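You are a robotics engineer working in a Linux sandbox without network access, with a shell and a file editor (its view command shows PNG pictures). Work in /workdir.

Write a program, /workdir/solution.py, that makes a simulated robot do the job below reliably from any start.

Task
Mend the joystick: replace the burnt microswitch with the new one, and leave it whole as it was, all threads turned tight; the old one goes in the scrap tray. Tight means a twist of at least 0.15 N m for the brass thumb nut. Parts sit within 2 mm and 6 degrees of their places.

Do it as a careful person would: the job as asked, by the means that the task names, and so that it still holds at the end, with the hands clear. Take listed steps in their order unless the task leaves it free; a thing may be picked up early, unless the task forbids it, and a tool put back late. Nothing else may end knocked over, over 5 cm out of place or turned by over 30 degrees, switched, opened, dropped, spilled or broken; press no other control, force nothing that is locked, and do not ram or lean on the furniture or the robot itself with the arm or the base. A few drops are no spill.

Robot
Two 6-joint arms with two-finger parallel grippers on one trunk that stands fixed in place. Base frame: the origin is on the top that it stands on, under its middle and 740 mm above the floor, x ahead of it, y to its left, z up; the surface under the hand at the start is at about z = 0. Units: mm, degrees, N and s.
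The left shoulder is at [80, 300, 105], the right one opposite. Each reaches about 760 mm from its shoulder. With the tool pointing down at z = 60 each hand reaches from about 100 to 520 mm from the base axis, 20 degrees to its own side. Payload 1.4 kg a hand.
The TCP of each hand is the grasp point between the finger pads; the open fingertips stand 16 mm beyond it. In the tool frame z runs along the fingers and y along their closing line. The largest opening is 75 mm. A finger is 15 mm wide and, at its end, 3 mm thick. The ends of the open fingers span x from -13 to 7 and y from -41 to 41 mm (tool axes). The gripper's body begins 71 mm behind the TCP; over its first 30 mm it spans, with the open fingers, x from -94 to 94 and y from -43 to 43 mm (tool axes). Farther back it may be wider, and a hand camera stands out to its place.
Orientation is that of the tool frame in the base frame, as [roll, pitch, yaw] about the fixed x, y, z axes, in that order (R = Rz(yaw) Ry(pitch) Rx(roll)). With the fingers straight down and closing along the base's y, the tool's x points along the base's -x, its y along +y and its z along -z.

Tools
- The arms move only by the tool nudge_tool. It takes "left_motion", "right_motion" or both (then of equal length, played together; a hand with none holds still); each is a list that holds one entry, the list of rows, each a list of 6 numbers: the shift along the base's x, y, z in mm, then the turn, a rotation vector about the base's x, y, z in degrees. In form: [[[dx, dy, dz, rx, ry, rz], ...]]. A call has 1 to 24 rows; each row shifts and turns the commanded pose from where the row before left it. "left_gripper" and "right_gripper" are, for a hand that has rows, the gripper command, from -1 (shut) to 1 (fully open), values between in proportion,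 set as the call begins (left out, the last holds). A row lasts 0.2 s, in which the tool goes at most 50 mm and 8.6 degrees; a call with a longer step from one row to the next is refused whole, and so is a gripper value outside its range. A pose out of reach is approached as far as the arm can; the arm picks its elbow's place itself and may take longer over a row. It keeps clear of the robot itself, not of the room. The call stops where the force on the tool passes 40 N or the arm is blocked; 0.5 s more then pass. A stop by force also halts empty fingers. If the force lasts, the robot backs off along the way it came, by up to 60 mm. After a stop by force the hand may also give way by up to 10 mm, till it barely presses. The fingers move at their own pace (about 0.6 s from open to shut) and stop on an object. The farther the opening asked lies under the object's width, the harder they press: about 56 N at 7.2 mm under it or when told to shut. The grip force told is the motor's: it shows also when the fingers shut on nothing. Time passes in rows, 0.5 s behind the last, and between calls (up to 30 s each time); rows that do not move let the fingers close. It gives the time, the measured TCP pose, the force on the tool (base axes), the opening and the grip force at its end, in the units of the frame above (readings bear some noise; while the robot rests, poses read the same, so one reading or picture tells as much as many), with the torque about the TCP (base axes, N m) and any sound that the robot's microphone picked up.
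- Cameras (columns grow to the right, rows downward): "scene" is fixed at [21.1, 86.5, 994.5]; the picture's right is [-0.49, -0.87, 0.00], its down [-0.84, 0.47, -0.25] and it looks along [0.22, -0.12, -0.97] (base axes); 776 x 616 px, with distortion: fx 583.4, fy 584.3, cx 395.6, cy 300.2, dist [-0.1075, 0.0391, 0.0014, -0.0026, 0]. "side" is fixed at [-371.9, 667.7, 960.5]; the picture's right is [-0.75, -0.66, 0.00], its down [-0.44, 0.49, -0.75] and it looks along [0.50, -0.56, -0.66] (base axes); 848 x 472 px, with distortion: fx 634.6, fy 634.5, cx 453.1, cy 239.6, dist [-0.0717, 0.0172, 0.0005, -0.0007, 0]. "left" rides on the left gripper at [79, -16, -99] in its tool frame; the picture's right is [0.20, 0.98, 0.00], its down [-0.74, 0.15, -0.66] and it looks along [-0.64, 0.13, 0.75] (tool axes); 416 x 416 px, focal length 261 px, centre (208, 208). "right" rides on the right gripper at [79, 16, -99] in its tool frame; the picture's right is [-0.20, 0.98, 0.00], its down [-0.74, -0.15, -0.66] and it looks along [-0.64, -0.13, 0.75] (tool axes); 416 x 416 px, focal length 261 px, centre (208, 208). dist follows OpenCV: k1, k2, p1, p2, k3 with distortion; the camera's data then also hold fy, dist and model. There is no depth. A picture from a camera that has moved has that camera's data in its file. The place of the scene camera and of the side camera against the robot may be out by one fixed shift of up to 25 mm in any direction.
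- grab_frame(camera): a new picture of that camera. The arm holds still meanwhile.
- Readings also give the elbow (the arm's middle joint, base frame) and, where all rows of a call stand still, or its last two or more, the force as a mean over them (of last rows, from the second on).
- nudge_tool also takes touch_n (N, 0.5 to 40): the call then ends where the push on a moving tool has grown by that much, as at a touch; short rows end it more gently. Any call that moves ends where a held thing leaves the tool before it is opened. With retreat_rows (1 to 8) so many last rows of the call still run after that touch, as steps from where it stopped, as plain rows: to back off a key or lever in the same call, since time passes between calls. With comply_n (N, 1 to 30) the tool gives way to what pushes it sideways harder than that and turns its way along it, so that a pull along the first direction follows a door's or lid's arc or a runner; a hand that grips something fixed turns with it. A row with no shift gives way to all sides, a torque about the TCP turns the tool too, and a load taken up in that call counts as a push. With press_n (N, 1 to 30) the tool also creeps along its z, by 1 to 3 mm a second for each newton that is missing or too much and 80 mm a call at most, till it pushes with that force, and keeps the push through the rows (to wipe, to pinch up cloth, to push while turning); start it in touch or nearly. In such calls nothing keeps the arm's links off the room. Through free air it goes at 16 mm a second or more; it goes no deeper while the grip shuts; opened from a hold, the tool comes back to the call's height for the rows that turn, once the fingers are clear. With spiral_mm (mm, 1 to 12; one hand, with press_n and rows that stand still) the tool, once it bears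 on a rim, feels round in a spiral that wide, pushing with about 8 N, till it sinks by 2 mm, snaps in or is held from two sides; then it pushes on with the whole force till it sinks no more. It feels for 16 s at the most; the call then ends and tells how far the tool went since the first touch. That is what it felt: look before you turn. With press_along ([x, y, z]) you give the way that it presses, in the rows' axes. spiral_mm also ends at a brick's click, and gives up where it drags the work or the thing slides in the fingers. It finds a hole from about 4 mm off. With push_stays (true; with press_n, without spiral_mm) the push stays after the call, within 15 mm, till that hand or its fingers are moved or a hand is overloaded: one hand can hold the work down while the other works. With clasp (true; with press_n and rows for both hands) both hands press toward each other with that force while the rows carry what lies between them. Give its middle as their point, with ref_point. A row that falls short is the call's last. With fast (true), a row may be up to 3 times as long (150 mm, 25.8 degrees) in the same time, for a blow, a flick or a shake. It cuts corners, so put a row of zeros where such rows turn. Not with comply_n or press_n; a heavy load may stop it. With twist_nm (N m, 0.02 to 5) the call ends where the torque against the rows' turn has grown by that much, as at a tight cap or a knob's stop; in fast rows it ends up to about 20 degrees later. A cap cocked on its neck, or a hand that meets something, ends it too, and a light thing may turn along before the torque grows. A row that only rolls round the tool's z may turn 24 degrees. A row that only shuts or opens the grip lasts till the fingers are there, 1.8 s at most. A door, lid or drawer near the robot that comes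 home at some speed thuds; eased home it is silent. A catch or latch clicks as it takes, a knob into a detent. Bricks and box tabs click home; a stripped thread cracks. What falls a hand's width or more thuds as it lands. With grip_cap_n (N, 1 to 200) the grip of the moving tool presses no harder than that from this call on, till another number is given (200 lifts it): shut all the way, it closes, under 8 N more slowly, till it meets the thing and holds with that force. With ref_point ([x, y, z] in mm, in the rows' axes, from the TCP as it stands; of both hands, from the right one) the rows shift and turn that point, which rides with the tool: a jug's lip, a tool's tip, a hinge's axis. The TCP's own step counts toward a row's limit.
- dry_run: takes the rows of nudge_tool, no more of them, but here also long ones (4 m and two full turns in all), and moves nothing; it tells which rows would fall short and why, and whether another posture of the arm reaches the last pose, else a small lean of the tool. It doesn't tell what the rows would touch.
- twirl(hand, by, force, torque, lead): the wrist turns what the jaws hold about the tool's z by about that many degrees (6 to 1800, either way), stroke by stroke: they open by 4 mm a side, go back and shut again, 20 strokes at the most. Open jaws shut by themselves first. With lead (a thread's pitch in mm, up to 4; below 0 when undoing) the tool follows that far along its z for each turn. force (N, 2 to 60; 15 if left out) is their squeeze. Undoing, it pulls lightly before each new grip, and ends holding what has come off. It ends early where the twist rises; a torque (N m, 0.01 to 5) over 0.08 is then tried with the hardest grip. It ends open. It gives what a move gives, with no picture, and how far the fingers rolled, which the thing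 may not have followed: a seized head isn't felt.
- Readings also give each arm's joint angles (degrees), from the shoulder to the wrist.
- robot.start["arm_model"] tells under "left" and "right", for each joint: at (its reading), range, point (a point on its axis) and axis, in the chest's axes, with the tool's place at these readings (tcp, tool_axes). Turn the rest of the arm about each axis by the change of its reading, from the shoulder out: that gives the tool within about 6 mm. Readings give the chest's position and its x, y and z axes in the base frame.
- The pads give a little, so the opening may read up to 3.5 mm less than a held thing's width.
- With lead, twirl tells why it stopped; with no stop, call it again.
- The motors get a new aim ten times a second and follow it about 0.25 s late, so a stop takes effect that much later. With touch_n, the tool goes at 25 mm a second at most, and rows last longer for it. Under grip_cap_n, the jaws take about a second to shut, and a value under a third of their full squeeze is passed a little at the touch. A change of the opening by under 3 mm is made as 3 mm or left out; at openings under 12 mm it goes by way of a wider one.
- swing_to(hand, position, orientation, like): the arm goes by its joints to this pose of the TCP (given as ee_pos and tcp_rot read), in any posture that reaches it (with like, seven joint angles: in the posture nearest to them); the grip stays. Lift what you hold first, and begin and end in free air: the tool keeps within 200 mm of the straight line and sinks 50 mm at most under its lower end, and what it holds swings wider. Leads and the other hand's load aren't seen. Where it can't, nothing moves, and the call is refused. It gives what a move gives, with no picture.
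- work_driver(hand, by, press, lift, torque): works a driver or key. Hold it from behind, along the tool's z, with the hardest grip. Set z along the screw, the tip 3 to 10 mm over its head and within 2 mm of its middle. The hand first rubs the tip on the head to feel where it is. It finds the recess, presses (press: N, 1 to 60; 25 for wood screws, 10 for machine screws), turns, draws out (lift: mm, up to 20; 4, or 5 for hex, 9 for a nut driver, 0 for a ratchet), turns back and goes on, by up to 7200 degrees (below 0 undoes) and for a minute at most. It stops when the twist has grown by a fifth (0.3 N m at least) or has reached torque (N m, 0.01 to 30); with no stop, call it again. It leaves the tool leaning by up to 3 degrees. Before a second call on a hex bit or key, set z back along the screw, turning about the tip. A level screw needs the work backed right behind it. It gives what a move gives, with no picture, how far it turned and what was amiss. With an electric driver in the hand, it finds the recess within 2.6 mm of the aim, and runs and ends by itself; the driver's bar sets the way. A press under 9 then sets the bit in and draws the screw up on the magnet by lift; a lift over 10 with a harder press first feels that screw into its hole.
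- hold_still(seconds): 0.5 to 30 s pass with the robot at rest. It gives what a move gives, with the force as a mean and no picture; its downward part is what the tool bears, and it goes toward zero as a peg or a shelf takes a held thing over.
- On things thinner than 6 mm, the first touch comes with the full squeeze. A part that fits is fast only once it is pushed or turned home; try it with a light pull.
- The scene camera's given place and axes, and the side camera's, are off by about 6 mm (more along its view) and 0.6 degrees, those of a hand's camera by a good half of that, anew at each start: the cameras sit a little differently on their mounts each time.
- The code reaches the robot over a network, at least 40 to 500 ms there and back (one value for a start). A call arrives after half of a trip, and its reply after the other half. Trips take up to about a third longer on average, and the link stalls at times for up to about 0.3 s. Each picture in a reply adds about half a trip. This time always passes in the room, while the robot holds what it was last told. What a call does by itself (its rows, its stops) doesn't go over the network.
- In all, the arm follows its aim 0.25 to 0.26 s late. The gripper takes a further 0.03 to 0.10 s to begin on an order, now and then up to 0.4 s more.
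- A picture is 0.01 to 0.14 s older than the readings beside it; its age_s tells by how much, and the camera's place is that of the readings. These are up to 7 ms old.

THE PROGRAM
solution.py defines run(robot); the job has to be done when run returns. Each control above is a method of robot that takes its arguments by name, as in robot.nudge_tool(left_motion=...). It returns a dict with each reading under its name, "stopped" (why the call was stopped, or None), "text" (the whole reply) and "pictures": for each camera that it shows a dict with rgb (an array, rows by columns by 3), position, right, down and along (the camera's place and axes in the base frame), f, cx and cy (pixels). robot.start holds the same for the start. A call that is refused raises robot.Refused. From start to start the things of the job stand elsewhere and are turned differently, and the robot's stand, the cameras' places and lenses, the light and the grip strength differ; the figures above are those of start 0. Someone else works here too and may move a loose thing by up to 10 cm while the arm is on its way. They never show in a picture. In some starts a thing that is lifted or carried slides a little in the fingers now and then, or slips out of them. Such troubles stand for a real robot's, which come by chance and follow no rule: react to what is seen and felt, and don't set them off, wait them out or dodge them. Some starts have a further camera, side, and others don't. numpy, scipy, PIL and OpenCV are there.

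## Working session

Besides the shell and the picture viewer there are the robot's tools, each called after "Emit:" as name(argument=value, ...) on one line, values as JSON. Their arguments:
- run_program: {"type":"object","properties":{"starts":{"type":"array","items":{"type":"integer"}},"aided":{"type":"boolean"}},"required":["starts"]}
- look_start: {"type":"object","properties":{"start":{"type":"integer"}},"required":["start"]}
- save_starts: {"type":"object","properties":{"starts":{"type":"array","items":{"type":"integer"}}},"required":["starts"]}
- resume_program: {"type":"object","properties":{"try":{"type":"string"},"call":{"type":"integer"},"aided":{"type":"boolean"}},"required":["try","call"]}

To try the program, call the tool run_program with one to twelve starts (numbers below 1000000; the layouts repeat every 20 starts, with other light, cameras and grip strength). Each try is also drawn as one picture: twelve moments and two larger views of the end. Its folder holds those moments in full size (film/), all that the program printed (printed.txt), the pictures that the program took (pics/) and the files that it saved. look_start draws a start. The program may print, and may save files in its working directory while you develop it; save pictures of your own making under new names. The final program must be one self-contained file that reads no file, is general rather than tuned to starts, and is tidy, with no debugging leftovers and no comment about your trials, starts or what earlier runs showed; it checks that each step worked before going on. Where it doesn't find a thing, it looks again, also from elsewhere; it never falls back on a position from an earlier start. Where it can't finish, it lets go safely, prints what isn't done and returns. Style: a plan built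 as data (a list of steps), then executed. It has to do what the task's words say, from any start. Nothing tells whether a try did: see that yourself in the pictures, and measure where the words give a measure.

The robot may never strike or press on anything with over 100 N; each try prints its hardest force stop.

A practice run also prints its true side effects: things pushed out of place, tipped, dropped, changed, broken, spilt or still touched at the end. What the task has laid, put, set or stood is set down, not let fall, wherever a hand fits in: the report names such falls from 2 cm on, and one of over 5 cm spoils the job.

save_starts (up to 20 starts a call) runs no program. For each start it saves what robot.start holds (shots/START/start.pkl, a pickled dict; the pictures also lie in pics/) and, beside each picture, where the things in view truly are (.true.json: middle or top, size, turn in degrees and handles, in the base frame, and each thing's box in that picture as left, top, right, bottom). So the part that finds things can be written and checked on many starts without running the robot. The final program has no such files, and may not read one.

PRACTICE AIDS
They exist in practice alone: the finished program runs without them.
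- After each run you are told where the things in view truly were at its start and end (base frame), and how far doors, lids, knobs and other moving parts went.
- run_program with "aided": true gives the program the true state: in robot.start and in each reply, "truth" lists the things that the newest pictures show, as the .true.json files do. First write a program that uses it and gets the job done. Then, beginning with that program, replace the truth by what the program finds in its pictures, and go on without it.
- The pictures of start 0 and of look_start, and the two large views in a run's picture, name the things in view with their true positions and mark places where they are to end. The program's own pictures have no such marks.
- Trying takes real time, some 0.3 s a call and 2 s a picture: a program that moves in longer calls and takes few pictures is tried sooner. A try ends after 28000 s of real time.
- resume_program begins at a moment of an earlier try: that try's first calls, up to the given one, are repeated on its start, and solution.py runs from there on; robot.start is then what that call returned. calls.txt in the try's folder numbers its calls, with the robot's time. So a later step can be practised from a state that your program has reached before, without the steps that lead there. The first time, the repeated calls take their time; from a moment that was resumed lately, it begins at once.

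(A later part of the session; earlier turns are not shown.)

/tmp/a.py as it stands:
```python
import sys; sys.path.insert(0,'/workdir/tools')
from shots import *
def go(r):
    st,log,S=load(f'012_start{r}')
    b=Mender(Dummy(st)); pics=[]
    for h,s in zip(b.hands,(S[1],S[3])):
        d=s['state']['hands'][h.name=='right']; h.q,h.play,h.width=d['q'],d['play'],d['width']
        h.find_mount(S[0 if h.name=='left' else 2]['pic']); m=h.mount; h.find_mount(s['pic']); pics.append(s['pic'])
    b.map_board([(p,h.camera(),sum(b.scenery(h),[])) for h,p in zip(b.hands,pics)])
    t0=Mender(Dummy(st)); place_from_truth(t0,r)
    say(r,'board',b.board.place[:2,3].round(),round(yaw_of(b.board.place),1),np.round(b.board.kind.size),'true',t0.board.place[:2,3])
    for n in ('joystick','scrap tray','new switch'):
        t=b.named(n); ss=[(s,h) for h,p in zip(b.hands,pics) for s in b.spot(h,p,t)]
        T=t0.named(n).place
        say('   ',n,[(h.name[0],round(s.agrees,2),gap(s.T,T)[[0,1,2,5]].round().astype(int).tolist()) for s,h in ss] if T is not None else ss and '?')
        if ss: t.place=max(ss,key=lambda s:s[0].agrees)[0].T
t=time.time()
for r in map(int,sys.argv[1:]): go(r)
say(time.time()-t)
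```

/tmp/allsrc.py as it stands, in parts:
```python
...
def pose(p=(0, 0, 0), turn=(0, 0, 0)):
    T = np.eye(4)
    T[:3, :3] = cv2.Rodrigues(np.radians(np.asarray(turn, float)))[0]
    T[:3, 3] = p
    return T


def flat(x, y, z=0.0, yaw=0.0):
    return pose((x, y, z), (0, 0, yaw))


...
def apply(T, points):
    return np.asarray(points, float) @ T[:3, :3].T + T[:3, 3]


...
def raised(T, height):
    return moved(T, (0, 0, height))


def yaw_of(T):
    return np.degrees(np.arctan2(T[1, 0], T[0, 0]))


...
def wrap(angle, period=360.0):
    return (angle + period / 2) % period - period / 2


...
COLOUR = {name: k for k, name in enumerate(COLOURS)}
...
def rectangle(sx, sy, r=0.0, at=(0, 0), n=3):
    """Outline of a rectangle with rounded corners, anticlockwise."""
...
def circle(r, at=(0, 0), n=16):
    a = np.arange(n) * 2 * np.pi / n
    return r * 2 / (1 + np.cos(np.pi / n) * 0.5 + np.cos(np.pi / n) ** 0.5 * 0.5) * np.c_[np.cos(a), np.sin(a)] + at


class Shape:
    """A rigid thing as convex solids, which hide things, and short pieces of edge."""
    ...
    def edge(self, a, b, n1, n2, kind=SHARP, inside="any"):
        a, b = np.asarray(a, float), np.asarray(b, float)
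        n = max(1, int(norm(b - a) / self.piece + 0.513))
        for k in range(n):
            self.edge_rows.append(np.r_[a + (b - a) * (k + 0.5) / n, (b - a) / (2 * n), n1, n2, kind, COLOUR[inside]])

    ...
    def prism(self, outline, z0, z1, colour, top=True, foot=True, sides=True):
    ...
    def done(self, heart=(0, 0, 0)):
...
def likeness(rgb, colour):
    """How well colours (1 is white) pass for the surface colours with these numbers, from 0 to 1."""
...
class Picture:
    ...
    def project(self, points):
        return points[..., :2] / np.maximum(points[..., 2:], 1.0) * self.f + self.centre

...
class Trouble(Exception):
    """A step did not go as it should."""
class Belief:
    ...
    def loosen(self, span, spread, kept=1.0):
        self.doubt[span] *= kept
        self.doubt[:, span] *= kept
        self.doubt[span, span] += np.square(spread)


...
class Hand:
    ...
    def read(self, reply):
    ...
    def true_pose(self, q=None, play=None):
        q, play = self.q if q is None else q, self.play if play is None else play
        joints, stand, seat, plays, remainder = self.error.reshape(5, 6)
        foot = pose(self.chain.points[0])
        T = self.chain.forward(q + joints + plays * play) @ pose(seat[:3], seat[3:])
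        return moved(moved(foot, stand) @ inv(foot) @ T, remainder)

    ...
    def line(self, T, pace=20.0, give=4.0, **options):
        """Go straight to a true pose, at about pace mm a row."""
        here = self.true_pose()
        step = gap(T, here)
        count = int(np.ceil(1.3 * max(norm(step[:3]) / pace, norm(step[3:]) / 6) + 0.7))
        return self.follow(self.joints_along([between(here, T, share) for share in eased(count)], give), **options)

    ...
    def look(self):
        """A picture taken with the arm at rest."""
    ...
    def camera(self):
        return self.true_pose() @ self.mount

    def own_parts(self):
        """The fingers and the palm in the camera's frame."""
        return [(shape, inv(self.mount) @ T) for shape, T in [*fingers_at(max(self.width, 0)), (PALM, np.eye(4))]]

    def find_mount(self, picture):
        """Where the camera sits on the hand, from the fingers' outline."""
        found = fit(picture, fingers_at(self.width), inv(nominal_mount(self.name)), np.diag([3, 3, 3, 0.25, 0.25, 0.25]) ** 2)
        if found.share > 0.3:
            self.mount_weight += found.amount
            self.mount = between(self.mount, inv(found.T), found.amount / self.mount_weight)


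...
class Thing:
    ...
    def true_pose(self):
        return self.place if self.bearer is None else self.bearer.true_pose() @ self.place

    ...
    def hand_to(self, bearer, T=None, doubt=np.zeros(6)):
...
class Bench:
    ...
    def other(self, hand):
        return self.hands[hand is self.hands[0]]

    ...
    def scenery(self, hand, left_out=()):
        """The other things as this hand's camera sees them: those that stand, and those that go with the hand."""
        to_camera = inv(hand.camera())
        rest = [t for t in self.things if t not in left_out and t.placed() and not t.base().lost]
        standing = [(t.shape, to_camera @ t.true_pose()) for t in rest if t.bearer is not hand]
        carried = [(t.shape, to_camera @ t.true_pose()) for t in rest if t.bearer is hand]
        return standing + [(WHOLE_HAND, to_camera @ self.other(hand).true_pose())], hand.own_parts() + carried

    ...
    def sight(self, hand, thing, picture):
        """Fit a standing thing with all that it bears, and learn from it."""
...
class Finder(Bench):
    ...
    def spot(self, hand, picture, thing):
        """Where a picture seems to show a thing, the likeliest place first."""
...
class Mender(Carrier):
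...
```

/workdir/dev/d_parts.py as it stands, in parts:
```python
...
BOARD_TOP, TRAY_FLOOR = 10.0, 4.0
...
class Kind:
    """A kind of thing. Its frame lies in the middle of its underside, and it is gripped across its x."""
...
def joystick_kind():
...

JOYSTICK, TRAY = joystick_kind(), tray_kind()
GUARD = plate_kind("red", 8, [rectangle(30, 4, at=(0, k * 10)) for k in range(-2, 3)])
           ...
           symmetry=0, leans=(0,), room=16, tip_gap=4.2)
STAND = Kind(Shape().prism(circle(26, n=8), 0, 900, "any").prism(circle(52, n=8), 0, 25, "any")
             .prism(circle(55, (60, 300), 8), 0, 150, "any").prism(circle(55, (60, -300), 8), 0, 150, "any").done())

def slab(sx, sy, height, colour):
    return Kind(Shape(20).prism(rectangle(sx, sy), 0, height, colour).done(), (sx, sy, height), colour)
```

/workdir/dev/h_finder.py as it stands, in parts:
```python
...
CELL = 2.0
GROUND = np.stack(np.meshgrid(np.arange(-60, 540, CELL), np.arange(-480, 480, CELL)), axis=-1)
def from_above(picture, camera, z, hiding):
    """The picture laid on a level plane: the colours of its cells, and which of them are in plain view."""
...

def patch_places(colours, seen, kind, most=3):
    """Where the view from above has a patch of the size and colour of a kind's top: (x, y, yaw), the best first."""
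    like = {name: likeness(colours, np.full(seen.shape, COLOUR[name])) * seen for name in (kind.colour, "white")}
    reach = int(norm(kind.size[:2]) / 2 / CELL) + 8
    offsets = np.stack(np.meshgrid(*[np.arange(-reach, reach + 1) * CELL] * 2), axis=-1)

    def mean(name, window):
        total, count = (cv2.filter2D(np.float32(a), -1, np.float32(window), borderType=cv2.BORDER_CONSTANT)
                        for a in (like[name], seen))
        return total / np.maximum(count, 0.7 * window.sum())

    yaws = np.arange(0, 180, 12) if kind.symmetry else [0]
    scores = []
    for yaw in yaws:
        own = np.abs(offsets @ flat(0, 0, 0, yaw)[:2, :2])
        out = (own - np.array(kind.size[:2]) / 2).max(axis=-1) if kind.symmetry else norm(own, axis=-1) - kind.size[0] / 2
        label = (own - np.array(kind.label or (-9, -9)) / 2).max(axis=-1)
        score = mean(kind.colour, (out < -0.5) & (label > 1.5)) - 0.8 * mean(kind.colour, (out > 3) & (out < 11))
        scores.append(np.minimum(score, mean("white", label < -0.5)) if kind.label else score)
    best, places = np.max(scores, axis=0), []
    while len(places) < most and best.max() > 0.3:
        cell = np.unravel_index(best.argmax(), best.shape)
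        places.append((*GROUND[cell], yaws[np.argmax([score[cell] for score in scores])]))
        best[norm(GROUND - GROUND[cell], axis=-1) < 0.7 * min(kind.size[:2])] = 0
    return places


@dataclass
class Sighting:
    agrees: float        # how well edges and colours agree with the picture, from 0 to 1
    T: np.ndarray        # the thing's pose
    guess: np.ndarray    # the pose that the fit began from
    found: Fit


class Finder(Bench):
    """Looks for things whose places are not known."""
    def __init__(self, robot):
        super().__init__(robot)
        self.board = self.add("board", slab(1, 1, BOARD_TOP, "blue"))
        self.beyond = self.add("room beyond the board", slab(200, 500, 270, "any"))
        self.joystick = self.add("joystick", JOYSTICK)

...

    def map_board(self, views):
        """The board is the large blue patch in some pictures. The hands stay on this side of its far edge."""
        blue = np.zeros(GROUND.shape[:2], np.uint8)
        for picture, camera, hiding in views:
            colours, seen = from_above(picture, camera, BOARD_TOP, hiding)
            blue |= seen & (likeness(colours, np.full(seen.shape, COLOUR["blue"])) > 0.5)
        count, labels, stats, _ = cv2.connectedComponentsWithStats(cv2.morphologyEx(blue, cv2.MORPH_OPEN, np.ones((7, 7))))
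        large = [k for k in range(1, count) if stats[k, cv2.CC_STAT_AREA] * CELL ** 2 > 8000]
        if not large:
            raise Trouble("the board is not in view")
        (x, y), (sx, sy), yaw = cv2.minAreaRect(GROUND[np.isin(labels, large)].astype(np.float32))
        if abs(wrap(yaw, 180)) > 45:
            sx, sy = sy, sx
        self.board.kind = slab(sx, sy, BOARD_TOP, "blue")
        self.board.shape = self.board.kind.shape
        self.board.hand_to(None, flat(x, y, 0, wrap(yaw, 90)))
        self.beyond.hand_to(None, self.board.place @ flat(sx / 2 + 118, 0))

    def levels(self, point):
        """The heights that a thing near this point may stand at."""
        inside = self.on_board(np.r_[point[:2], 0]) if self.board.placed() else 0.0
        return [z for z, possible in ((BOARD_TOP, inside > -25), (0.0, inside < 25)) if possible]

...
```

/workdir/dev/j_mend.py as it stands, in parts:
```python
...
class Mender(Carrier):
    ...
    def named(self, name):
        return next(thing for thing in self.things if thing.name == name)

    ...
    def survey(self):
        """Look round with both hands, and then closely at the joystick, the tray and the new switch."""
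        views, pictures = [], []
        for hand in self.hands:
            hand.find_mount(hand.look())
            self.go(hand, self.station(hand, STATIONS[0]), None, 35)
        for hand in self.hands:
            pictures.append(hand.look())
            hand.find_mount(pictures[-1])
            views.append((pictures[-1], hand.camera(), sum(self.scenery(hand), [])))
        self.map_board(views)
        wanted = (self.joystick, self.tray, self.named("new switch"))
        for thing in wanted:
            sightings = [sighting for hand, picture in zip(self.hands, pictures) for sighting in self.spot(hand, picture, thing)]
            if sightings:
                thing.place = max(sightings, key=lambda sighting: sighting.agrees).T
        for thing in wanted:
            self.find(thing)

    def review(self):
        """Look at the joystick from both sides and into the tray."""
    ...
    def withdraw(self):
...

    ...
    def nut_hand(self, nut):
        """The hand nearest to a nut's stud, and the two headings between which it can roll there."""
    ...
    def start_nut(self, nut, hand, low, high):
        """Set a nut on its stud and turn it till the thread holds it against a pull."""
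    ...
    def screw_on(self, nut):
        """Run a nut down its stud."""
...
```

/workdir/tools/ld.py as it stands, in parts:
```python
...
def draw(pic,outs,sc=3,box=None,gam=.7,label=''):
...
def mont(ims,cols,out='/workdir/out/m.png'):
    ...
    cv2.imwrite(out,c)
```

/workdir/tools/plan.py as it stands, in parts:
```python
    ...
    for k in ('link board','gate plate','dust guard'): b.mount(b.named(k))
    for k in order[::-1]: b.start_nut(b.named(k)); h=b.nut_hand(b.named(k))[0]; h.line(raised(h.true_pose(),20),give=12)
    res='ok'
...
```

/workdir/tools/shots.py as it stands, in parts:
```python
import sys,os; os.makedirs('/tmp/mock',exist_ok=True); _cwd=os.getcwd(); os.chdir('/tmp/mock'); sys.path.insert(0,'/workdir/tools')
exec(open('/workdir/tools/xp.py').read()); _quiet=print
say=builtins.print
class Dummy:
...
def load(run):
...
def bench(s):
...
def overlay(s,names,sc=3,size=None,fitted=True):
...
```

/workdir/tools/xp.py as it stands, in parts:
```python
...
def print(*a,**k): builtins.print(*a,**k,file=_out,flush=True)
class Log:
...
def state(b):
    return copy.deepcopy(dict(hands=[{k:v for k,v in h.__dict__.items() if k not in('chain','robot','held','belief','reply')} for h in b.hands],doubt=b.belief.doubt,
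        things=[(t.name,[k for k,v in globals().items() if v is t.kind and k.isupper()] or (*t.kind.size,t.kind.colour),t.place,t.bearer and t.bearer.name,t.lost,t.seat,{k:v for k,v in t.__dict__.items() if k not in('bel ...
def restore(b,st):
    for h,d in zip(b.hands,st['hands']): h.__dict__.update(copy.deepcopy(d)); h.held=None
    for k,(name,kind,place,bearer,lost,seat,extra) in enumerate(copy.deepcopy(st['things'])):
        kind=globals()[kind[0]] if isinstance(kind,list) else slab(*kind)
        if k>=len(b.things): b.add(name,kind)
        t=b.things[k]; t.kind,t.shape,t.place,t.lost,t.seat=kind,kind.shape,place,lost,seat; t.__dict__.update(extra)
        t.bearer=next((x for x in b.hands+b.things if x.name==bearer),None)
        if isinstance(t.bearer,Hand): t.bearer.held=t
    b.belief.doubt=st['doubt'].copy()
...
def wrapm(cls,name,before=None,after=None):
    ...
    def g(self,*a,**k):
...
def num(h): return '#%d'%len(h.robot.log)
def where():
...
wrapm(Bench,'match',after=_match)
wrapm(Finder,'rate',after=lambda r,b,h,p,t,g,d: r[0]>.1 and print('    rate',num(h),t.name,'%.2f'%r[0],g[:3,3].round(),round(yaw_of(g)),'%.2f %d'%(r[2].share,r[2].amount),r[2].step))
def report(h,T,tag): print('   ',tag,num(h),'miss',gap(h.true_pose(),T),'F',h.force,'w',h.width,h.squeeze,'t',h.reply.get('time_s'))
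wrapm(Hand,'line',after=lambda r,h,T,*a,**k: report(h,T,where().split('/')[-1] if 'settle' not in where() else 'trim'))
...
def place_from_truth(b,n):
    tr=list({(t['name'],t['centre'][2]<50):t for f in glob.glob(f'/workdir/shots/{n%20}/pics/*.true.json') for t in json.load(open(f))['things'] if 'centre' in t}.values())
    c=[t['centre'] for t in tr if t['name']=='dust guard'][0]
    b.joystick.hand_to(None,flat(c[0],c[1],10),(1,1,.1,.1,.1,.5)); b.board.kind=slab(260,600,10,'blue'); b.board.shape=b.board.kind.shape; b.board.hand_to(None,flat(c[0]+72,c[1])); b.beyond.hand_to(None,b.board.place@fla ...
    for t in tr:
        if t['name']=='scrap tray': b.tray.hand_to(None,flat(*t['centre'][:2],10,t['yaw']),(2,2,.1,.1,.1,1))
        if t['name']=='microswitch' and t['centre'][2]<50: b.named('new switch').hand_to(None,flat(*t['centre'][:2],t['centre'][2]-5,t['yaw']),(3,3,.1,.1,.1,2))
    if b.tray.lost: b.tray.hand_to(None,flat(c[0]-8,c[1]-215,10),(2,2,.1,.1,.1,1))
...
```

```bash
cd /workdir && python3 - <<'E'
def sub(path, old, new):
    s=open(path).read()
    assert s.count(old)==1,(path,old,s.count(old))
    open(path,'w').write(s.replace(old,new))
P='dev/d_parts.py'
s=open(P).read()
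a=s.index('def slab(')
s=s[:a].rstrip('\n')+'''
BOARD = Kind(Shape(20).prism(rectangle(260, 600), 0, BOARD_TOP - 0.2, "any", top=False, sides=False)
             .prism(rectangle(260, 600), BOARD_TOP - 0.2, BOARD_TOP, "blue", foot=False, sides=False).done(),
             (260, 600, BOARD_TOP), "blue")
BEYOND = Kind(Shape(200).prism(rectangle(200, 500, at=(248, 0)), 0, 270, "any").done())   # where the leaflet stands


'''
open(P,'w').write(s)
P='dev/h_finder.py'
sub(P,'''slab(1, 1, BOARD_TOP, "blue"))''','BOARD)')
sub(P,'''slab(200, 500, 270, "any"))''','BEYOND)')
s=open(P).read()
a=s.index('    def map_board(');b=s.index('    def levels(')
s=s[:a]+'''    def map_board(self, pictures):
        """The board is the large blue patch in the two hands' pictures. The hands stay on this side of its far edge."""
        blue = np.zeros(GROUND.shape[:2], np.uint8)
        for hand, picture in zip(self.hands, pictures):
            colours, seen = from_above(picture, hand.camera(), BOARD_TOP, hand.own_parts())
            seen &= hand.side * GROUND[..., 1] > -60
            blue |= seen & (likeness(colours, np.full(seen.shape, COLOUR["blue"])) > 0.5)
        count, labels, stats, _ = cv2.connectedComponentsWithStats(cv2.morphologyEx(blue, cv2.MORPH_OPEN, np.ones((7, 7))))
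        large = [k for k in range(1, count) if stats[k, cv2.CC_STAT_AREA] * CELL ** 2 > 8000]
        if not large:
            raise Trouble("the board is not in view")
        (x, y), _, yaw = cv2.minAreaRect(GROUND[np.isin(labels, large)].astype(np.float32))
        self.board.hand_to(None, flat(x, y, 0, wrap(yaw, 90)), (10, 10, 0.1, 0.02, 0.02, 2))
        self.beyond.place = None
        for hand, picture in zip(self.hands, pictures):
            self.sight(hand, self.board, picture)
        self.beyond.hand_to(None, self.board.place)

'''+s[b:]
open(P,'w').write(s)
P='dev/j_mend.py'
sub(P,'''        views, pictures = [], []
''','')
sub(P,'''        for hand in self.hands:
            pictures.append(hand.look())
            hand.find_mount(pictures[-1])
            views.append((pictures[-1], hand.camera(), sum(self.scenery(hand), [])))
        self.map_board(views)
''','''        pictures = [hand.look() for hand in self.hands]
        for hand, picture in zip(self.hands, pictures):
            hand.find_mount(picture)
        self.map_board(pictures)
''')
P='tools/xp.py'
s=open(P).read()
a=s.index("wrapm(Finder,'rate'");b=s.index("def report(")
s=s[:a]+'''wrapm(Finder,'spot',after=lambda r,b,h,p,t: print('    spot',num(h),where().split('/')[-1],h.name,t.name,[('%.2f'%s.agrees,*s.T[:3,3].round().astype(int).tolist(),round(yaw_of(s.T)),'%.2f'%s.found.share) for s in r]))
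'''+s[b:]
s=s.replace("b.board.kind=slab(260,600,10,'blue'); b.board.shape=b.board.kind.shape; ","").replace("b.board.place@flat(248,0)","b.board.place")
s=s.replace("kind=globals()[kind[0]] if isinstance(kind,list) else slab(*kind)","kind=globals()[kind[0]] if isinstance(kind,list) else [BOARD,BEYOND][kind[2]>20]")
s=s.replace(" or (*t.kind.size,t.kind.colour)","")
s=s.replace("for k,(name,kind,place,bearer,lost,seat,extra) in enumerate(copy.deepcopy(st['things'])):","for k,(name,kind,place,bearer,lost,seat,extra) in enumerate(copy.deepcopy(st['things'])):\n        if name.startswith('room') and not isinstance(kind,list) and place is not None: place=place@flat(-248,0)")
open(P,'w').write(s)
s=open('tools/plan.py').read()
s=s.replace("b.board.kind=slab(260,600,10,'blue'); b.board.shape=b.board.kind.shape; ","").replace("b.board.place@flat(248,0)","b.board.place")
s=s.replace("    for k in order[::-1]: b.start_nut(b.named(k)); h=b.nut_hand(b.named(k))[0]; h.line(raised(h.true_pose(),20),give=12)","    b.comes_off=lambda *a:False\n    for k in order[::-1]: b.screw_on(b.named(k))\n    b.review(); b.withdraw()")
open('tools/plan.py','w').write(s)
s=open('/tmp/a.py').read()
s=s.replace("b.map_board([(p,h.camera(),sum(b.scenery(h),[])) for h,p in zip(b.hands,pics)])","b.map_board(pics)").replace("np.round(b.board.kind.size),","[l.split()[4:6] for l in open('dev.txt').read().split('\\n')[-3:-1]],")
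open('/tmp/a.py','w').write(s)
E
sed -i "s#os.makedirs('/tmp/mock',exist_ok=True); _cwd=os.getcwd(); os.chdir('/tmp/mock')#_d='/tmp/mock/p%d'%os.getpid(); os.makedirs(_d,exist_ok=True); _cwd=os.getcwd(); os.chdir(_d)#" tools/shots.py
export OMP_NUM_THREADS=1 OPENBLAS_NUM_THREADS=1; python3 /tmp/a.py 0 1 2 3 5 6 > /tmp/o1 2>&1 & python3 /tmp/a.py 8 9 12 13 16 19 > /tmp/o2 2>&1; wait; cat /tmp/o1 /tmp/o2 | sed 's/np.float64//g'
```

```text
0 board [322.  -7.] 0.9 [['0.91', '58'], ['0.89', '60']] true [320. -10.]
    joystick [('l', (0.38), [12, -5, 0, 8]), ('r', (0.31), [1, -9, 0, 0])]
    scrap tray [('l', (0.29), [42, 43, 0, 90]), ('r', (0.59), [6, 5, 0, 2])]
    new switch [('r', (0.39), [339, -449, -10, 125])]
1 board [269. -63.] -0.8 [['0.80', '44'], ['0.85', '37']] true [270. -60.]
    joystick [('r', (0.58), [-1, 1, 0, -1])]
    scrap tray [('r', (0.63), [-1, 4, 0, -1])]
    new switch [('r', (0.45), [-6, -265, 0, 35])]
2 board [324.  88.] -0.8 [['0.92', '26'], ['0.90', '47']] true [320.  90.]
    joystick [('l', (0.65), [5, -4, 0, -1])]
    scrap tray []
    new switch [('l', (0.37), [193, -63, 10, -102]), ('l', (0.32), [207, -63, 10, -102]), ('r', (0.46), [-64, -148, 0, 101]), ('r', (0.45), [-3, -317, 0, -103])]
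3 board [276.  -9.] 1.0 [['0.80', '43'], ['0.90', '51']] true [270. -10.]
    joystick []
    scrap tray [('r', (0.61), [9, 2, 0, 1]), ('r', (0.31), [18, 333, 0, -15])]
    new switch [('l', (0.48), [-81, 20, 0, 95]), ('l', (0.46), [-47, -10, 0, 46]), ('l', (0.45), [-72, 17, 0, 81]), ('r', (0.42), [448, -289, 0, 116]), ('r', (0.42), [429, -292, 0, -53])]
5 board [323.  88.] -1.2 [['0.84', '45'], ['0.91', '44']] true [320.  90.]
    joystick [('l', (0.55), [2, -1, 0, -1])]
    scrap tray []
    new switch [('l', (0.57), [4, -1, 0, -1]), ('r', (0.27), [-250, -114, -10, 141])]
6 board [318.  92.] -0.3 [['0.92', '27'], ['0.91', '38']] true [320.  90.]
    joystick [('l', (0.22), [-22, 14, 0, 90])]
    scrap tray []
    new switch [('l', (0.36), [136, -59, 10, -16]), ('l', (0.34), [148, -59, 10, -15]), ('l', (0.32), [-55, 119, 0, -108]), ('r', (0.4), [-75, -78, 0, 175]), ('r', (0.33), [-56, -331, 0, -103])]
23.000308513641357
8 board [323. -62.] 0.3 [['0.88', '47'], ['0.83', '49']] true [320. -60.]
    joystick [('r', (0.54), [5, -3, 0, 0])]
    scrap tray [('r', (0.59), [5, -4, 0, 180])]
    new switch [('l', (0.45), [-90, -6, 0, -145]), ('l', (0.41), [-61, -36, 0, 165]), ('l', (0.37), [-81, -10, 0, -172]), ('r', (0.36), [126, 59, 10, -37])]
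9 board [322.  -8.] 0.2 [['0.83', '66'], ['0.85', '52']] true [320. -10.]
    joystick [('l', (0.59), [3, -3, 0, 1])]
    scrap tray [('r', (0.53), [2, 4, 0, 1])]
    new switch [('l', (0.32), [-135, -127, 0, 24]), ('l', (0.28), [-85, 65, 0, -9]), ('r', (0.31), [-92, -372, 0, 83])]
12 board [269.  86.] 0.6 [['0.92', '42'], ['0.92', '51']] true [270.  90.]
    joystick [('l', (0.71), [0, -2, 0, 0])]
    scrap tray [('r', (0.46), [2, -10, 0, 0])]
    new switch []
13 board [ 320. -109.] 0.1 [['0.86', '44'], ['0.86', '36']] true [ 320. -110.]
    joystick [('r', (0.67), [0, 0, 0, 0])]
    scrap tray [('r', (0.73), [-1, -3, 0, 0])]
    new switch [('r', (0.36), [-110, 259, 0, -179]), ('r', (0.31), [114, 199, 10, 57]), ('r', (0.27), [-31, -68, 0, -123])]
16 board [332.  -4.] 1.8 [['0.91', '62'], ['0.79', '52']] true [320. -10.]
    joystick [('l', (0.37), [21, -4, 0, 9])]
    scrap tray [('r', (0.63), [9, 3, 0, 2])]
    new switch [('l', (0.65), [6, 4, 0, 1]), ('r', (0.4), [-222, -410, -10, -71])]
19 board [320. -60.] 0.1 [['0.91', '55'], ['0.90', '41']] true [320. -60.]
    joystick [('r', (0.6), [-1, 1, 0, 1])]
    scrap tray [('r', (0.68), [0, -2, 0, 180])]
    new switch [('l', (0.72), [0, 1, 0, 2]), ('l', (0.33), [-258, -220, -10, -113]), ('r', (0.47), [-187, -345, -10, 6]), ('r', (0.42), [-262, -51, -10, 113]), ('r', (0.31), [-181, -363, -10, -83])]
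22.427786350250244
```

```bash
cd /workdir && cat > /tmp/b.py <<'E'
import sys; sys.path.insert(0,'/workdir/tools')
from shots import *
name=sys.argv[1]; out=[]
for r in map(int,sys.argv[3:]):
    st,log,S=load(f'012_start{r}'); t0=Mender(Dummy(st)); place_from_truth(t0,r); T=t0.named(name).place
    for k in (1,3,*range(4,14)):
        s=S[k]; b,h,pic=bench(s); place_from_truth(b,r)
        if k==3: pass
        b.sight(h,b.board,pic)
        t=b.named(name); t.place=None; t.lost=True
        for q in b.spot(h,pic,t):
            c=pic.project(apply(inv(h.camera()),(q.T@pose(t.shape.heart))[:3,3])); ok=T is not None and norm(gap(q.T,T)[:2])<20
            w=60 if 'switch' in name else 160
            out.append((q.agrees,ok,r,k,q.T[:3,3].round(),cv2.resize(draw(pic,[],1,(c[0]-w/2,c[1]-w/2,w,w)),(120,120),interpolation=cv2.INTER_CUBIC)))
pickle.dump(out,open(sys.argv[2],'wb'))
E
cat > /tmp/c.py <<'E'
import sys; sys.path.insert(0,'/workdir/tools')
from shots import *
o=sum((pickle.load(open(f,'rb')) for f in ('/tmp/p1','/tmp/p2')),[])
for r in sorted({x[2] for x in o}): say(r,'true',[(x[3],round(float(x[0]),2)) for x in o if x[2]==r and x[1]],'false n',sum(x[2]==r and not x[1] for x in o),'max %.2f'%max([x[0] for x in o if x[2]==r and not x[1]]+[0]))
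F=sorted([x for x in o if not x[1]],key=lambda x:-x[0])[:36]+sorted([x for x in o if x[1]],key=lambda x:x[0])[:12]
for x in F: cv2.putText(x[5],'%.2f %d/%d'%(x[0],x[2],x[3]),(2,12),0,.4,(0,255,0) if x[1] else (0,0,255),1); cv2.putText(x[5],'%d %d'%tuple(x[4][:2]),(2,116),0,.4,(0,0,255),1)
mont([x[5] for x in F],12)
E
export OMP_NUM_THREADS=1 OPENBLAS_NUM_THREADS=1; time (python3 /tmp/b.py "new switch" /tmp/p1 0 1 2 3 5 6 & python3 /tmp/b.py "new switch" /tmp/p2 8 9 12 13 16 19; wait); python3 /tmp/c.py
```

```text
0 true [] false n 23 max 0.63
1 true [(6, 0.69), (8, 0.65)] false n 21 max 0.55
2 true [(8, 0.58)] false n 16 max 0.63
3 true [(4, 0.54), (6, 0.58), (8, 0.43)] false n 20 max 0.64
5 true [(1, 0.55), (5, 0.57), (7, 0.64)] false n 9 max 0.50
6 true [(4, 0.64), (6, 0.55)] false n 20 max 0.57
8 true [(4, 0.64), (6, 0.55)] false n 12 max 0.49
9 true [(1, 0.49), (6, 0.65)] false n 13 max 0.49
12 true [(8, 0.75)] false n 14 max 0.53
13 true [] false n 15 max 0.65
16 true [(1, 0.64), (5, 0.74), (7, 0.67)] false n 17 max 0.49
19 true [(1, 0.72), (4, 0.77), (5, 0.56), (6, 0.63), (8, 0.77), (11, 0.67)] false n 19 max 0.70
real	0m57.786s
user	1m53.438s
sys	0m0.719s
```

View /workdir/out/m.png

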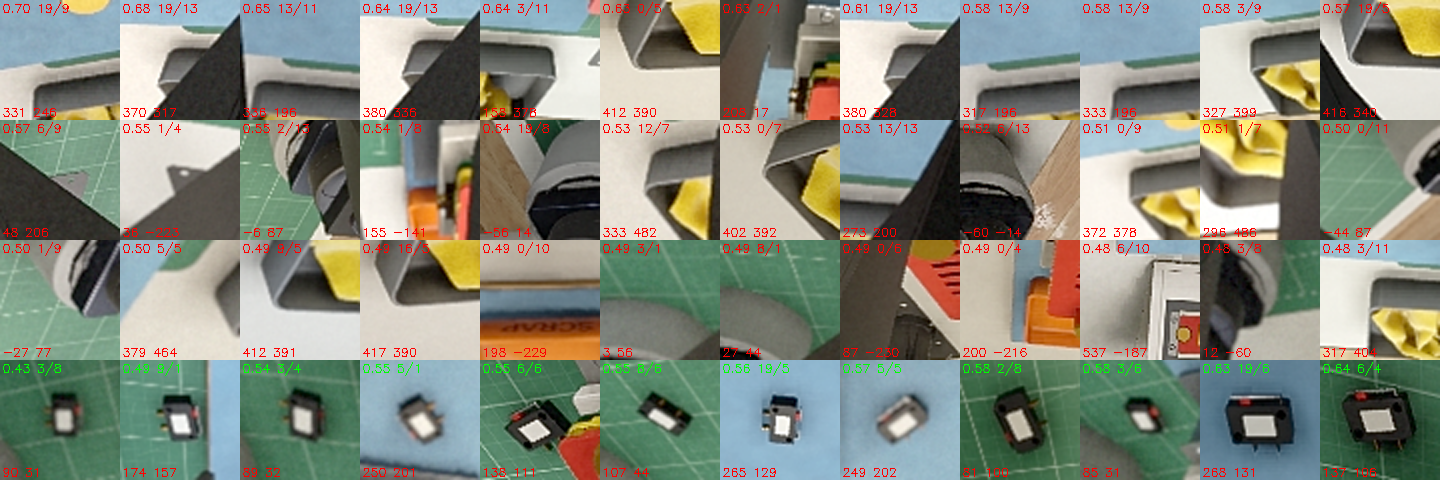

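```bash
cd /workdir && python3 - <<'E'
P='dev/h_finder.py'
s=open(P).read()
a=s.index('def patch_places(');b=s.index('@dataclass')
s=s[:a]+'''def patch_places(colours, seen, kind, most=3):
    """Where the view from above has a patch of the size and colour of a kind's top: (x, y, yaw), the best first.

    A kind with a label is told by that: a bright patch that is dark all round.
    """
    like = likeness(colours, np.full(seen.shape, COLOUR[kind.colour]))
    brightness, darkest = colours.max(axis=-1), colours.min(axis=-1)
    reach = int(norm(kind.size[:2]) / 2 / CELL) + 8
    offsets = np.stack(np.meshgrid(*[np.arange(-reach, reach + 1) * CELL] * 2), axis=-1)

    def mean(values, window):
        total, count = (cv2.filter2D(np.float32(a), -1, np.float32(window), borderType=cv2.BORDER_CONSTANT)
                        for a in (values * seen, seen))
        return total / np.maximum(count, 0.7 * window.sum())

    yaws = np.arange(0, 180, 12) if kind.symmetry else [0]
    scores = []
    for yaw in yaws:
        own = np.abs(offsets @ flat(0, 0, 0, yaw)[:2, :2])
        out = (own - np.array(kind.size[:2]) / 2).max(axis=-1) if kind.symmetry else norm(own, axis=-1) - kind.size[0] / 2
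        if kind.label:
            rim = np.uint8((out > -3.8) & (out < -1.2))
            level = (cv2.dilate(brightness, rim) + mean(brightness, rim)) / 2
            bright = mean(darkest, (own - np.array(kind.label) / 2).max(axis=-1) < -1)
            scores.append(1.3 * (bright - level) / (bright + 0.1) * (mean(like, rim) > 0.3))
        else:
            scores.append(mean(like, out < -0.5) - 0.8 * mean(like, (out > 3) & (out < 11)))
    best, places = np.max(scores, axis=0), []
    while len(places) < most and best.max() > 0.3:
        cell = np.unravel_index(best.argmax(), best.shape)
        places.append((*GROUND[cell], yaws[np.argmax([score[cell] for score in scores])]))
        best[norm(GROUND - GROUND[cell], axis=-1) < 0.7 * min(kind.size[:2])] = 0
    return places


'''+s[b:]
open(P,'w').write(s)
E
export OMP_NUM_THREADS=1 OPENBLAS_NUM_THREADS=1; time (python3 /tmp/b.py "new switch" /tmp/p1 0 1 2 3 5 6 & python3 /tmp/b.py "new switch" /tmp/p2 8 9 12 13 16 19; wait); python3 /tmp/c.py
```

```text
0 true [(1, 0.42), (5, 0.78), (6, 0.72), (9, 0.58)] false n 3 max 0.49
1 true [(1, 0.67), (4, 0.69), (6, 0.69), (8, 0.65), (9, 0.64), (13, 0.62)] false n 1 max 0.41
2 true [(1, 0.63), (4, 0.73), (8, 0.6), (9, 0.72), (13, 0.64)] false n 1 max 0.40
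3 true [(3, 0.68), (4, 0.55), (6, 0.58), (8, 0.56), (9, 0.76), (13, 0.71)] false n 2 max 0.42
5 true [(1, 0.55), (5, 0.57), (7, 0.6)] false n 2 max 0.39
6 true [(1, 0.71), (4, 0.66), (6, 0.5), (13, 0.78)] false n 4 max 0.42
8 true [(1, 0.57), (4, 0.64), (6, 0.66), (8, 0.64), (9, 0.71), (11, 0.44)] false n 3 max 0.43
9 true [(1, 0.64), (5, 0.75), (6, 0.63), (9, 0.71), (13, 0.58)] false n 5 max 0.51
12 true [(1, 0.59), (8, 0.73), (9, 0.72), (13, 0.61)] false n 3 max 0.39
13 true [(3, 0.72), (8, 0.67), (13, 0.82)] false n 2 max 0.42
16 true [(1, 0.65), (5, 0.73), (7, 0.67), (11, 0.52)] false n 4 max 0.45
19 true [(1, 0.71), (4, 0.77), (5, 0.56), (6, 0.63), (8, 0.77), (11, 0.68), (13, 0.62)] false n 2 max 0.47
real	0m51.877s
user	1m41.496s
sys	0m0.698s
```

View /workdir/out/m.png

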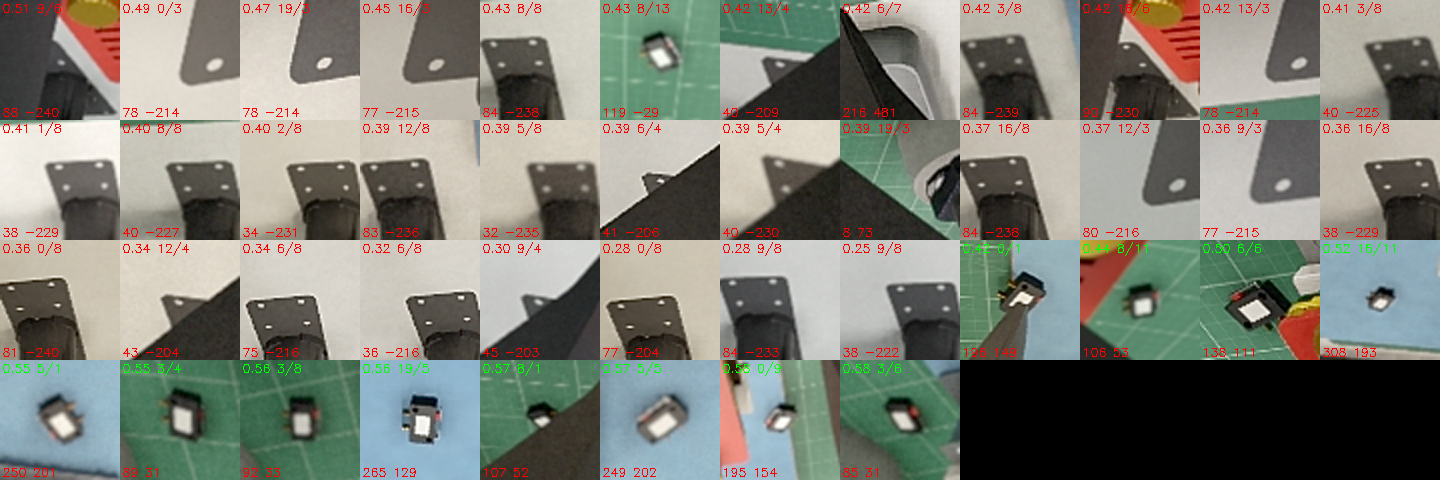

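```bash
cd /workdir && python3 - <<'E'
P='dev/d_parts.py'
s=open(P).read()
a=s.index('STAND = Kind(');b=s.index('BOARD = Kind(')
s=s[:a]+'STAND = stand_kind()\n'+s[b:]
s=s.replace('''JOYSTICK, TRAY = joystick_kind()''','''def stand_kind():
    s = Shape().prism(circle(26, n=8), 0, 900, "any").prism(circle(52, n=8), 0, 25, "any")
    for y in (300, -300):
        s.prism(circle(55, (60, y), 8), 0, 150, "any").prism(rectangle(84, 214, at=(60, y)), 0, 16, "any")
    return Kind(s.done())


JOYSTICK, TRAY = joystick_kind()''')
open(P,'w').write(s)
E
cat > /tmp/d.py <<'E'
import sys; sys.path.insert(0,'/workdir/tools')
from shots import *
st,log,S=load('012_start8'); s=S[13]; b,h,pic=bench(s); place_from_truth(b,8)
t=b.named('new switch'); say(t.place[:3,3], s['truth'] and [(x['name'],x['centre']) for x in s['truth'] if 'switch' in x['name']]); t.place=None; t.lost=True
say([(q.agrees,q.T[:3,3]) for q in b.spot(h,pic,t)]); T=h.true_pose()
b.sight(h,b.board,pic); say(gap(h.true_pose(),T), open('dev.txt').read()[-300:])
say([(q.agrees,q.T[:3,3]) for q in b.spot(h,pic,t)])
mont([overlay(s,['board','joystick'],2,None,False)],1)
E
python3 /tmp/d.py
```

```text
[111.  51.   0.] [('microswitch', [111.0, 51.0, 5.0]), ('microswitch', [248.0, -34.0, 93.0]), ('burnt microswitch', [222.0, -60.0, 93.0])]
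[(np.float64(0.5055381730489312), array([126.55,  -1.08,   0.  ]))]
[-7.9  -8.58 -5.52 -3.2   2.14 -3.46]     spot #0  right new switch [('0.51', 127, -1, 0, -51, '0.72')]
    fit #0 sight board 0.61 9 [12.11 30.4  17.71  3.17 -2.35  3.42]

[(np.float64(0.426963643065312), array([118.61, -29.01,   0.  ]))]
```

View /workdir/out/m.png

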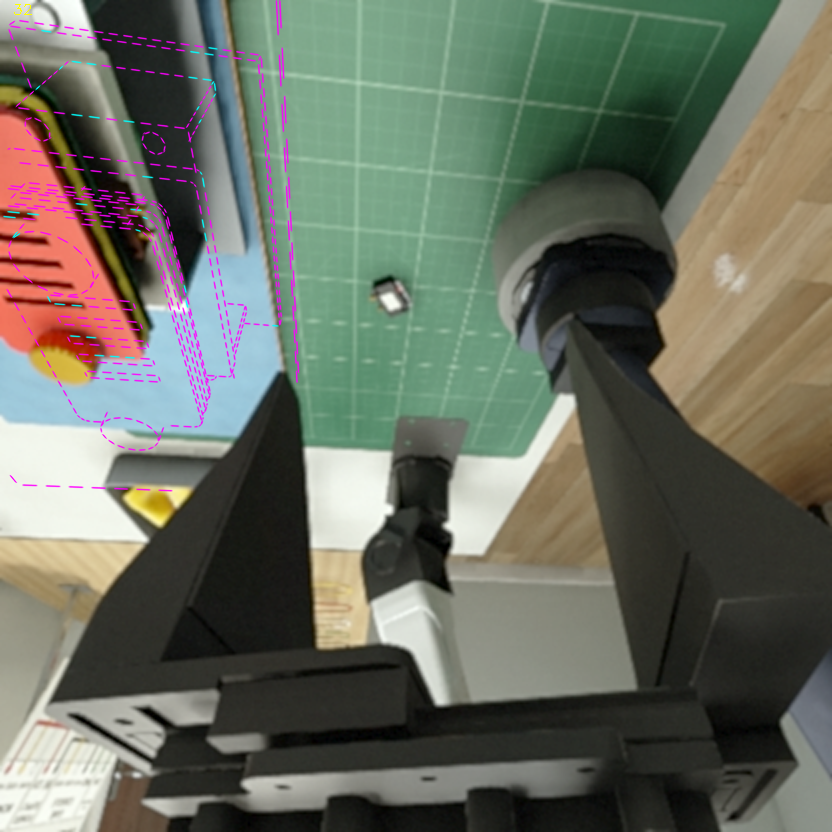

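```bash
cd /workdir && cat > /tmp/d.py <<'E'
import sys; sys.path.insert(0,'/workdir/tools')
from shots import *
np.set_printoptions(precision=1)
for r in map(int,sys.argv[1:]):
    st,log,S=load(f'012_start{r}'); b=Mender(Dummy(st)); place_from_truth(b,r)
    b.belief.loosen(b.board.span,(0,)*6)
    for h,ks in zip(b.hands,((0,1,4,5,6,7,8),(2,3,9,10,11,12,13))):
        b.belief.doubt[np.ix_(h.span,h.span)]*=2.5
        o=b.other(h); d=S[ks[2]]['state']['hands'][o.name=='right']; o.q=d['q']; res=[]
        for k in ks:
            s=S[k]; d=s['state']['hands'][h.name=='right']; h.width=d['width']
            kept=np.exp(-norm(d['q']-h.q)/40); h.error[REMAINDER]*=kept; b.belief.loosen(h.span[REMAINDER],ERROR_SPREAD[REMAINDER]*np.sqrt(1-kept**2),kept)
            h.q,h.play=d['q'],d['play']
            if k in ks[:2]: h.find_mount(s['pic'])
            if k==ks[0]: continue
            T=h.true_pose(); g=[b.sight(h,t,s['pic']) for t in (b.board,b.joystick)]; m=gap(h.true_pose(),T)
            res.append('%s%s %.0f/%.1f'%('-B'[int(g[0])],'-J'[int(g[1])],norm(m[:3]),norm(m[3:])))
        say(r,h.name[0],' '.join(res),h.error[:6],h.error[6:9].round(),h.error[15:18])
E
export OMP_NUM_THREADS=1 OPENBLAS_NUM_THREADS=1; python3 /tmp/d.py 0 1 2 3 5 6 > /tmp/o1 2>&1 & python3 /tmp/d.py 8 9 12 13 16 19 > /tmp/o2 2>&1; wait; cat /tmp/o1 /tmp/o2
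```

```text
0 l BJ 1/2.8 BJ 2/0.6 BJ 2/0.6 BJ 1/0.2 B- 2/0.1 BJ 1/0.2 [ 0.1  0.6 -0.   0.8  1.  -1.8] [ 3. -2. -1.] [-0.   0.1  0. ]
0 r BJ 6/3.8 BJ 2/1.0 BJ 0/0.3 BJ 0/0.3 B- 1/0.3 BJ 0/0.2 [-0.2  0.3  0.2  0.5 -1.   3. ] [ 1. -4. -1.] [0.1 0.2 0.1]
1 l BJ 6/2.9 BJ 3/0.8 BJ 1/0.9 BJ 1/0.2 B- 1/0.3 BJ 1/0.2 [0.  0.1 0.2 0.9 1.1 1.9] [ 3.  1. -1.] [-0.1 -0.  -0.1]
1 r BJ 4/1.5 BJ 3/0.7 BJ 1/0.5 BJ 2/0.3 B- 1/0.4 BJ 1/0.2 [ 0.   0.5  0.4  1.3  0.6 -1.4] [ 6.  1. -2.] [-0.   0.1  0. ]
2 l BJ 4/1.1 BJ 1/0.5 BJ 1/0.2 BJ 1/0.1 BJ 2/0.1 BJ 2/0.4 [0.2 0.7 0.3 1.9 0.6 0.7] [ 8.  1. -1.] [-0.1 -0.  -0. ]
2 r BJ 3/3.2 BJ 7/0.8 BJ 1/0.5 BJ 2/0.3 B- 0/0.2 BJ 2/0.3 [ 0.1  0.   0.7  3.1  0.  -2.4] [15. -2. -1.] [-0.1  0.2 -0. ]
3 l BJ 5/6.6 BJ 11/0.9 BJ 1/0.5 BJ 1/0.1 B- 1/0.3 BJ 1/0.2 [-0.1 -0.8  0.3  3.   1.1 -6. ] [12. -7. -1.] [-0.1 -0.   0.2]
3 r BJ 4/5.0 BJ 7/0.4 BJ 2/0.4 BJ 1/0.2 B- 1/0.3 BJ 1/0.2 [-0.1  0.6 -0.3 -2.2 -0.7  2.3] [-10.  -4.  -1.] [-0.   0.1  0.1]
5 l BJ 6/3.7 BJ 6/0.2 BJ 1/0.3 BJ 1/0.1 BJ 2/0.4 BJ 2/0.3 [ 0.2  0.4 -0.4  0.4  1.   3.6] [-1.  2. -1.] [-0.1  0.2 -0.2]
5 r BJ 3/3.0 BJ 2/0.2 BJ 1/0.5 BJ 1/0.2 B- 0/0.1 BJ 0/0.3 [ 0.1  0.3  0.1 -0.6  0.7  0.8] [-3. -1. -1.] [ 0.1 -0.1  0. ]
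6 l BJ 7/4.4 BJ 9/0.8 BJ 1/0.4 BJ 1/0.2 BJ 1/0.1 BJ 1/0.2 [ 0.6  0.4 -0.5 -0.5  4.   1.6] [-3. -3. -1.] [ 0.1  0.4 -0.1]
6 r BJ 4/2.5 BJ 6/0.6 BJ 1/0.8 BJ 1/0.3 B- 0/0.2 BJ 2/0.1 [0.2 0.2 0.4 1.7 1.8 1. ] [ 9.  0. -1.] [-0.   0.3  0. ]
8 l BJ 9/1.8 BJ 10/1.0 BJ 1/0.3 BJ 2/0.3 B- 2/0.2 BJ 2/0.3 [-0.   0.3  0.8  3.8 -0.3 -0.9] [18.  2. -1.] [-0.2  0.2  0. ]
8 r BJ 10/7.3 BJ 17/0.5 BJ 3/0.5 BJ 1/0.7 BJ 1/0.1 BJ 1/0.2 [ 0.1  1.3 -0.7 -5.1 -0.9  1.9] [-23.  -5.  -1.] [0.  0.3 0.1]
9 l BJ 4/3.1 BJ 3/0.7 BJ 2/0.3 BJ 1/0.2 B- 2/0.2 BJ 0/0.1 [-0.3  0.4  0.1 -0.2 -2.1  0.3] [-0.  2. -1.] [-0.1  0.2 -0. ]
9 r BJ 5/2.7 BJ 2/0.3 BJ 0/0.8 BJ 0/0.4 B- 1/0.1 BJ 1/0.3 [ 0.3 -0.5  0.3  1.2  2.6  1.2] [ 5.  1. -1.] [-0. -0.  0.]
12 l BJ 1/2.5 BJ 5/0.5 BJ 2/0.4 BJ 1/0.2 B- 1/0.2 BJ 1/0.3 [-0.   1.   0.1 -0.5  0.4 -0.5] [-2. -0. -1.] [-0.1  0.3 -0. ]
12 r BJ 5/3.6 BJ 3/0.8 BJ 2/0.6 BJ 2/0.2 B- 1/0.3 BJ 1/0.2 [-0.3  0.7  0.1 -0.4 -2.1  1.5] [-1. -5. -1.] [-0.2 -0.   0.1]
13 l BJ 6/4.7 BJ 5/0.2 BJ 1/0.6 BJ 1/0.4 B- 1/0.1 BJ 1/0.1 [ 0.   0.4 -0.5 -1.6  1.4  0.5] [-10.  -0.  -1.] [ 0.   0.  -0.1]
13 r BJ 6/2.6 BJ 6/0.5 BJ 1/0.5 BJ 1/0.2 BJ 2/0.1 BJ 1/0.2 [ 0.2  0.7  0.1 -0.2  2.1  0.6] [-1.  0. -1.] [-0.1  0.1  0.1]
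16 l BJ 8/4.3 BJ 8/0.7 BJ 2/0.2 BJ 2/0.4 B- 2/0.3 BJ 1/0.4 [-0.1  0.1  0.9  3.1 -0.6 -4. ] [15. -4. -1.] [-0.2  0.1  0.1]
16 r BJ 3/2.4 BJ 2/0.2 BJ 1/0.6 BJ 1/0.3 B- 2/0.3 BJ 1/0.1 [ 0.1  0.5  0.2 -0.   1.  -0.4] [-1. -1. -1.] [-0.2  0.3 -0. ]
19 l BJ 5/3.9 BJ 3/0.2 BJ 1/0.5 BJ 1/0.3 B- 1/0.3 BJ 1/0.0 [ 0.1  0.5 -0.4 -0.6  0.9  2.6] [-6.  1. -1.] [ 0.1  0.1 -0.2]
19 r BJ 4/2.3 BJ 2/0.5 BJ 2/0.5 BJ 1/0.3 B- 2/0.2 BJ 2/0.1 [-0.1  0.7  0.3  0.7 -0.   1.9] [ 4. -2. -1.] [-0.2  0.1  0.1]
```

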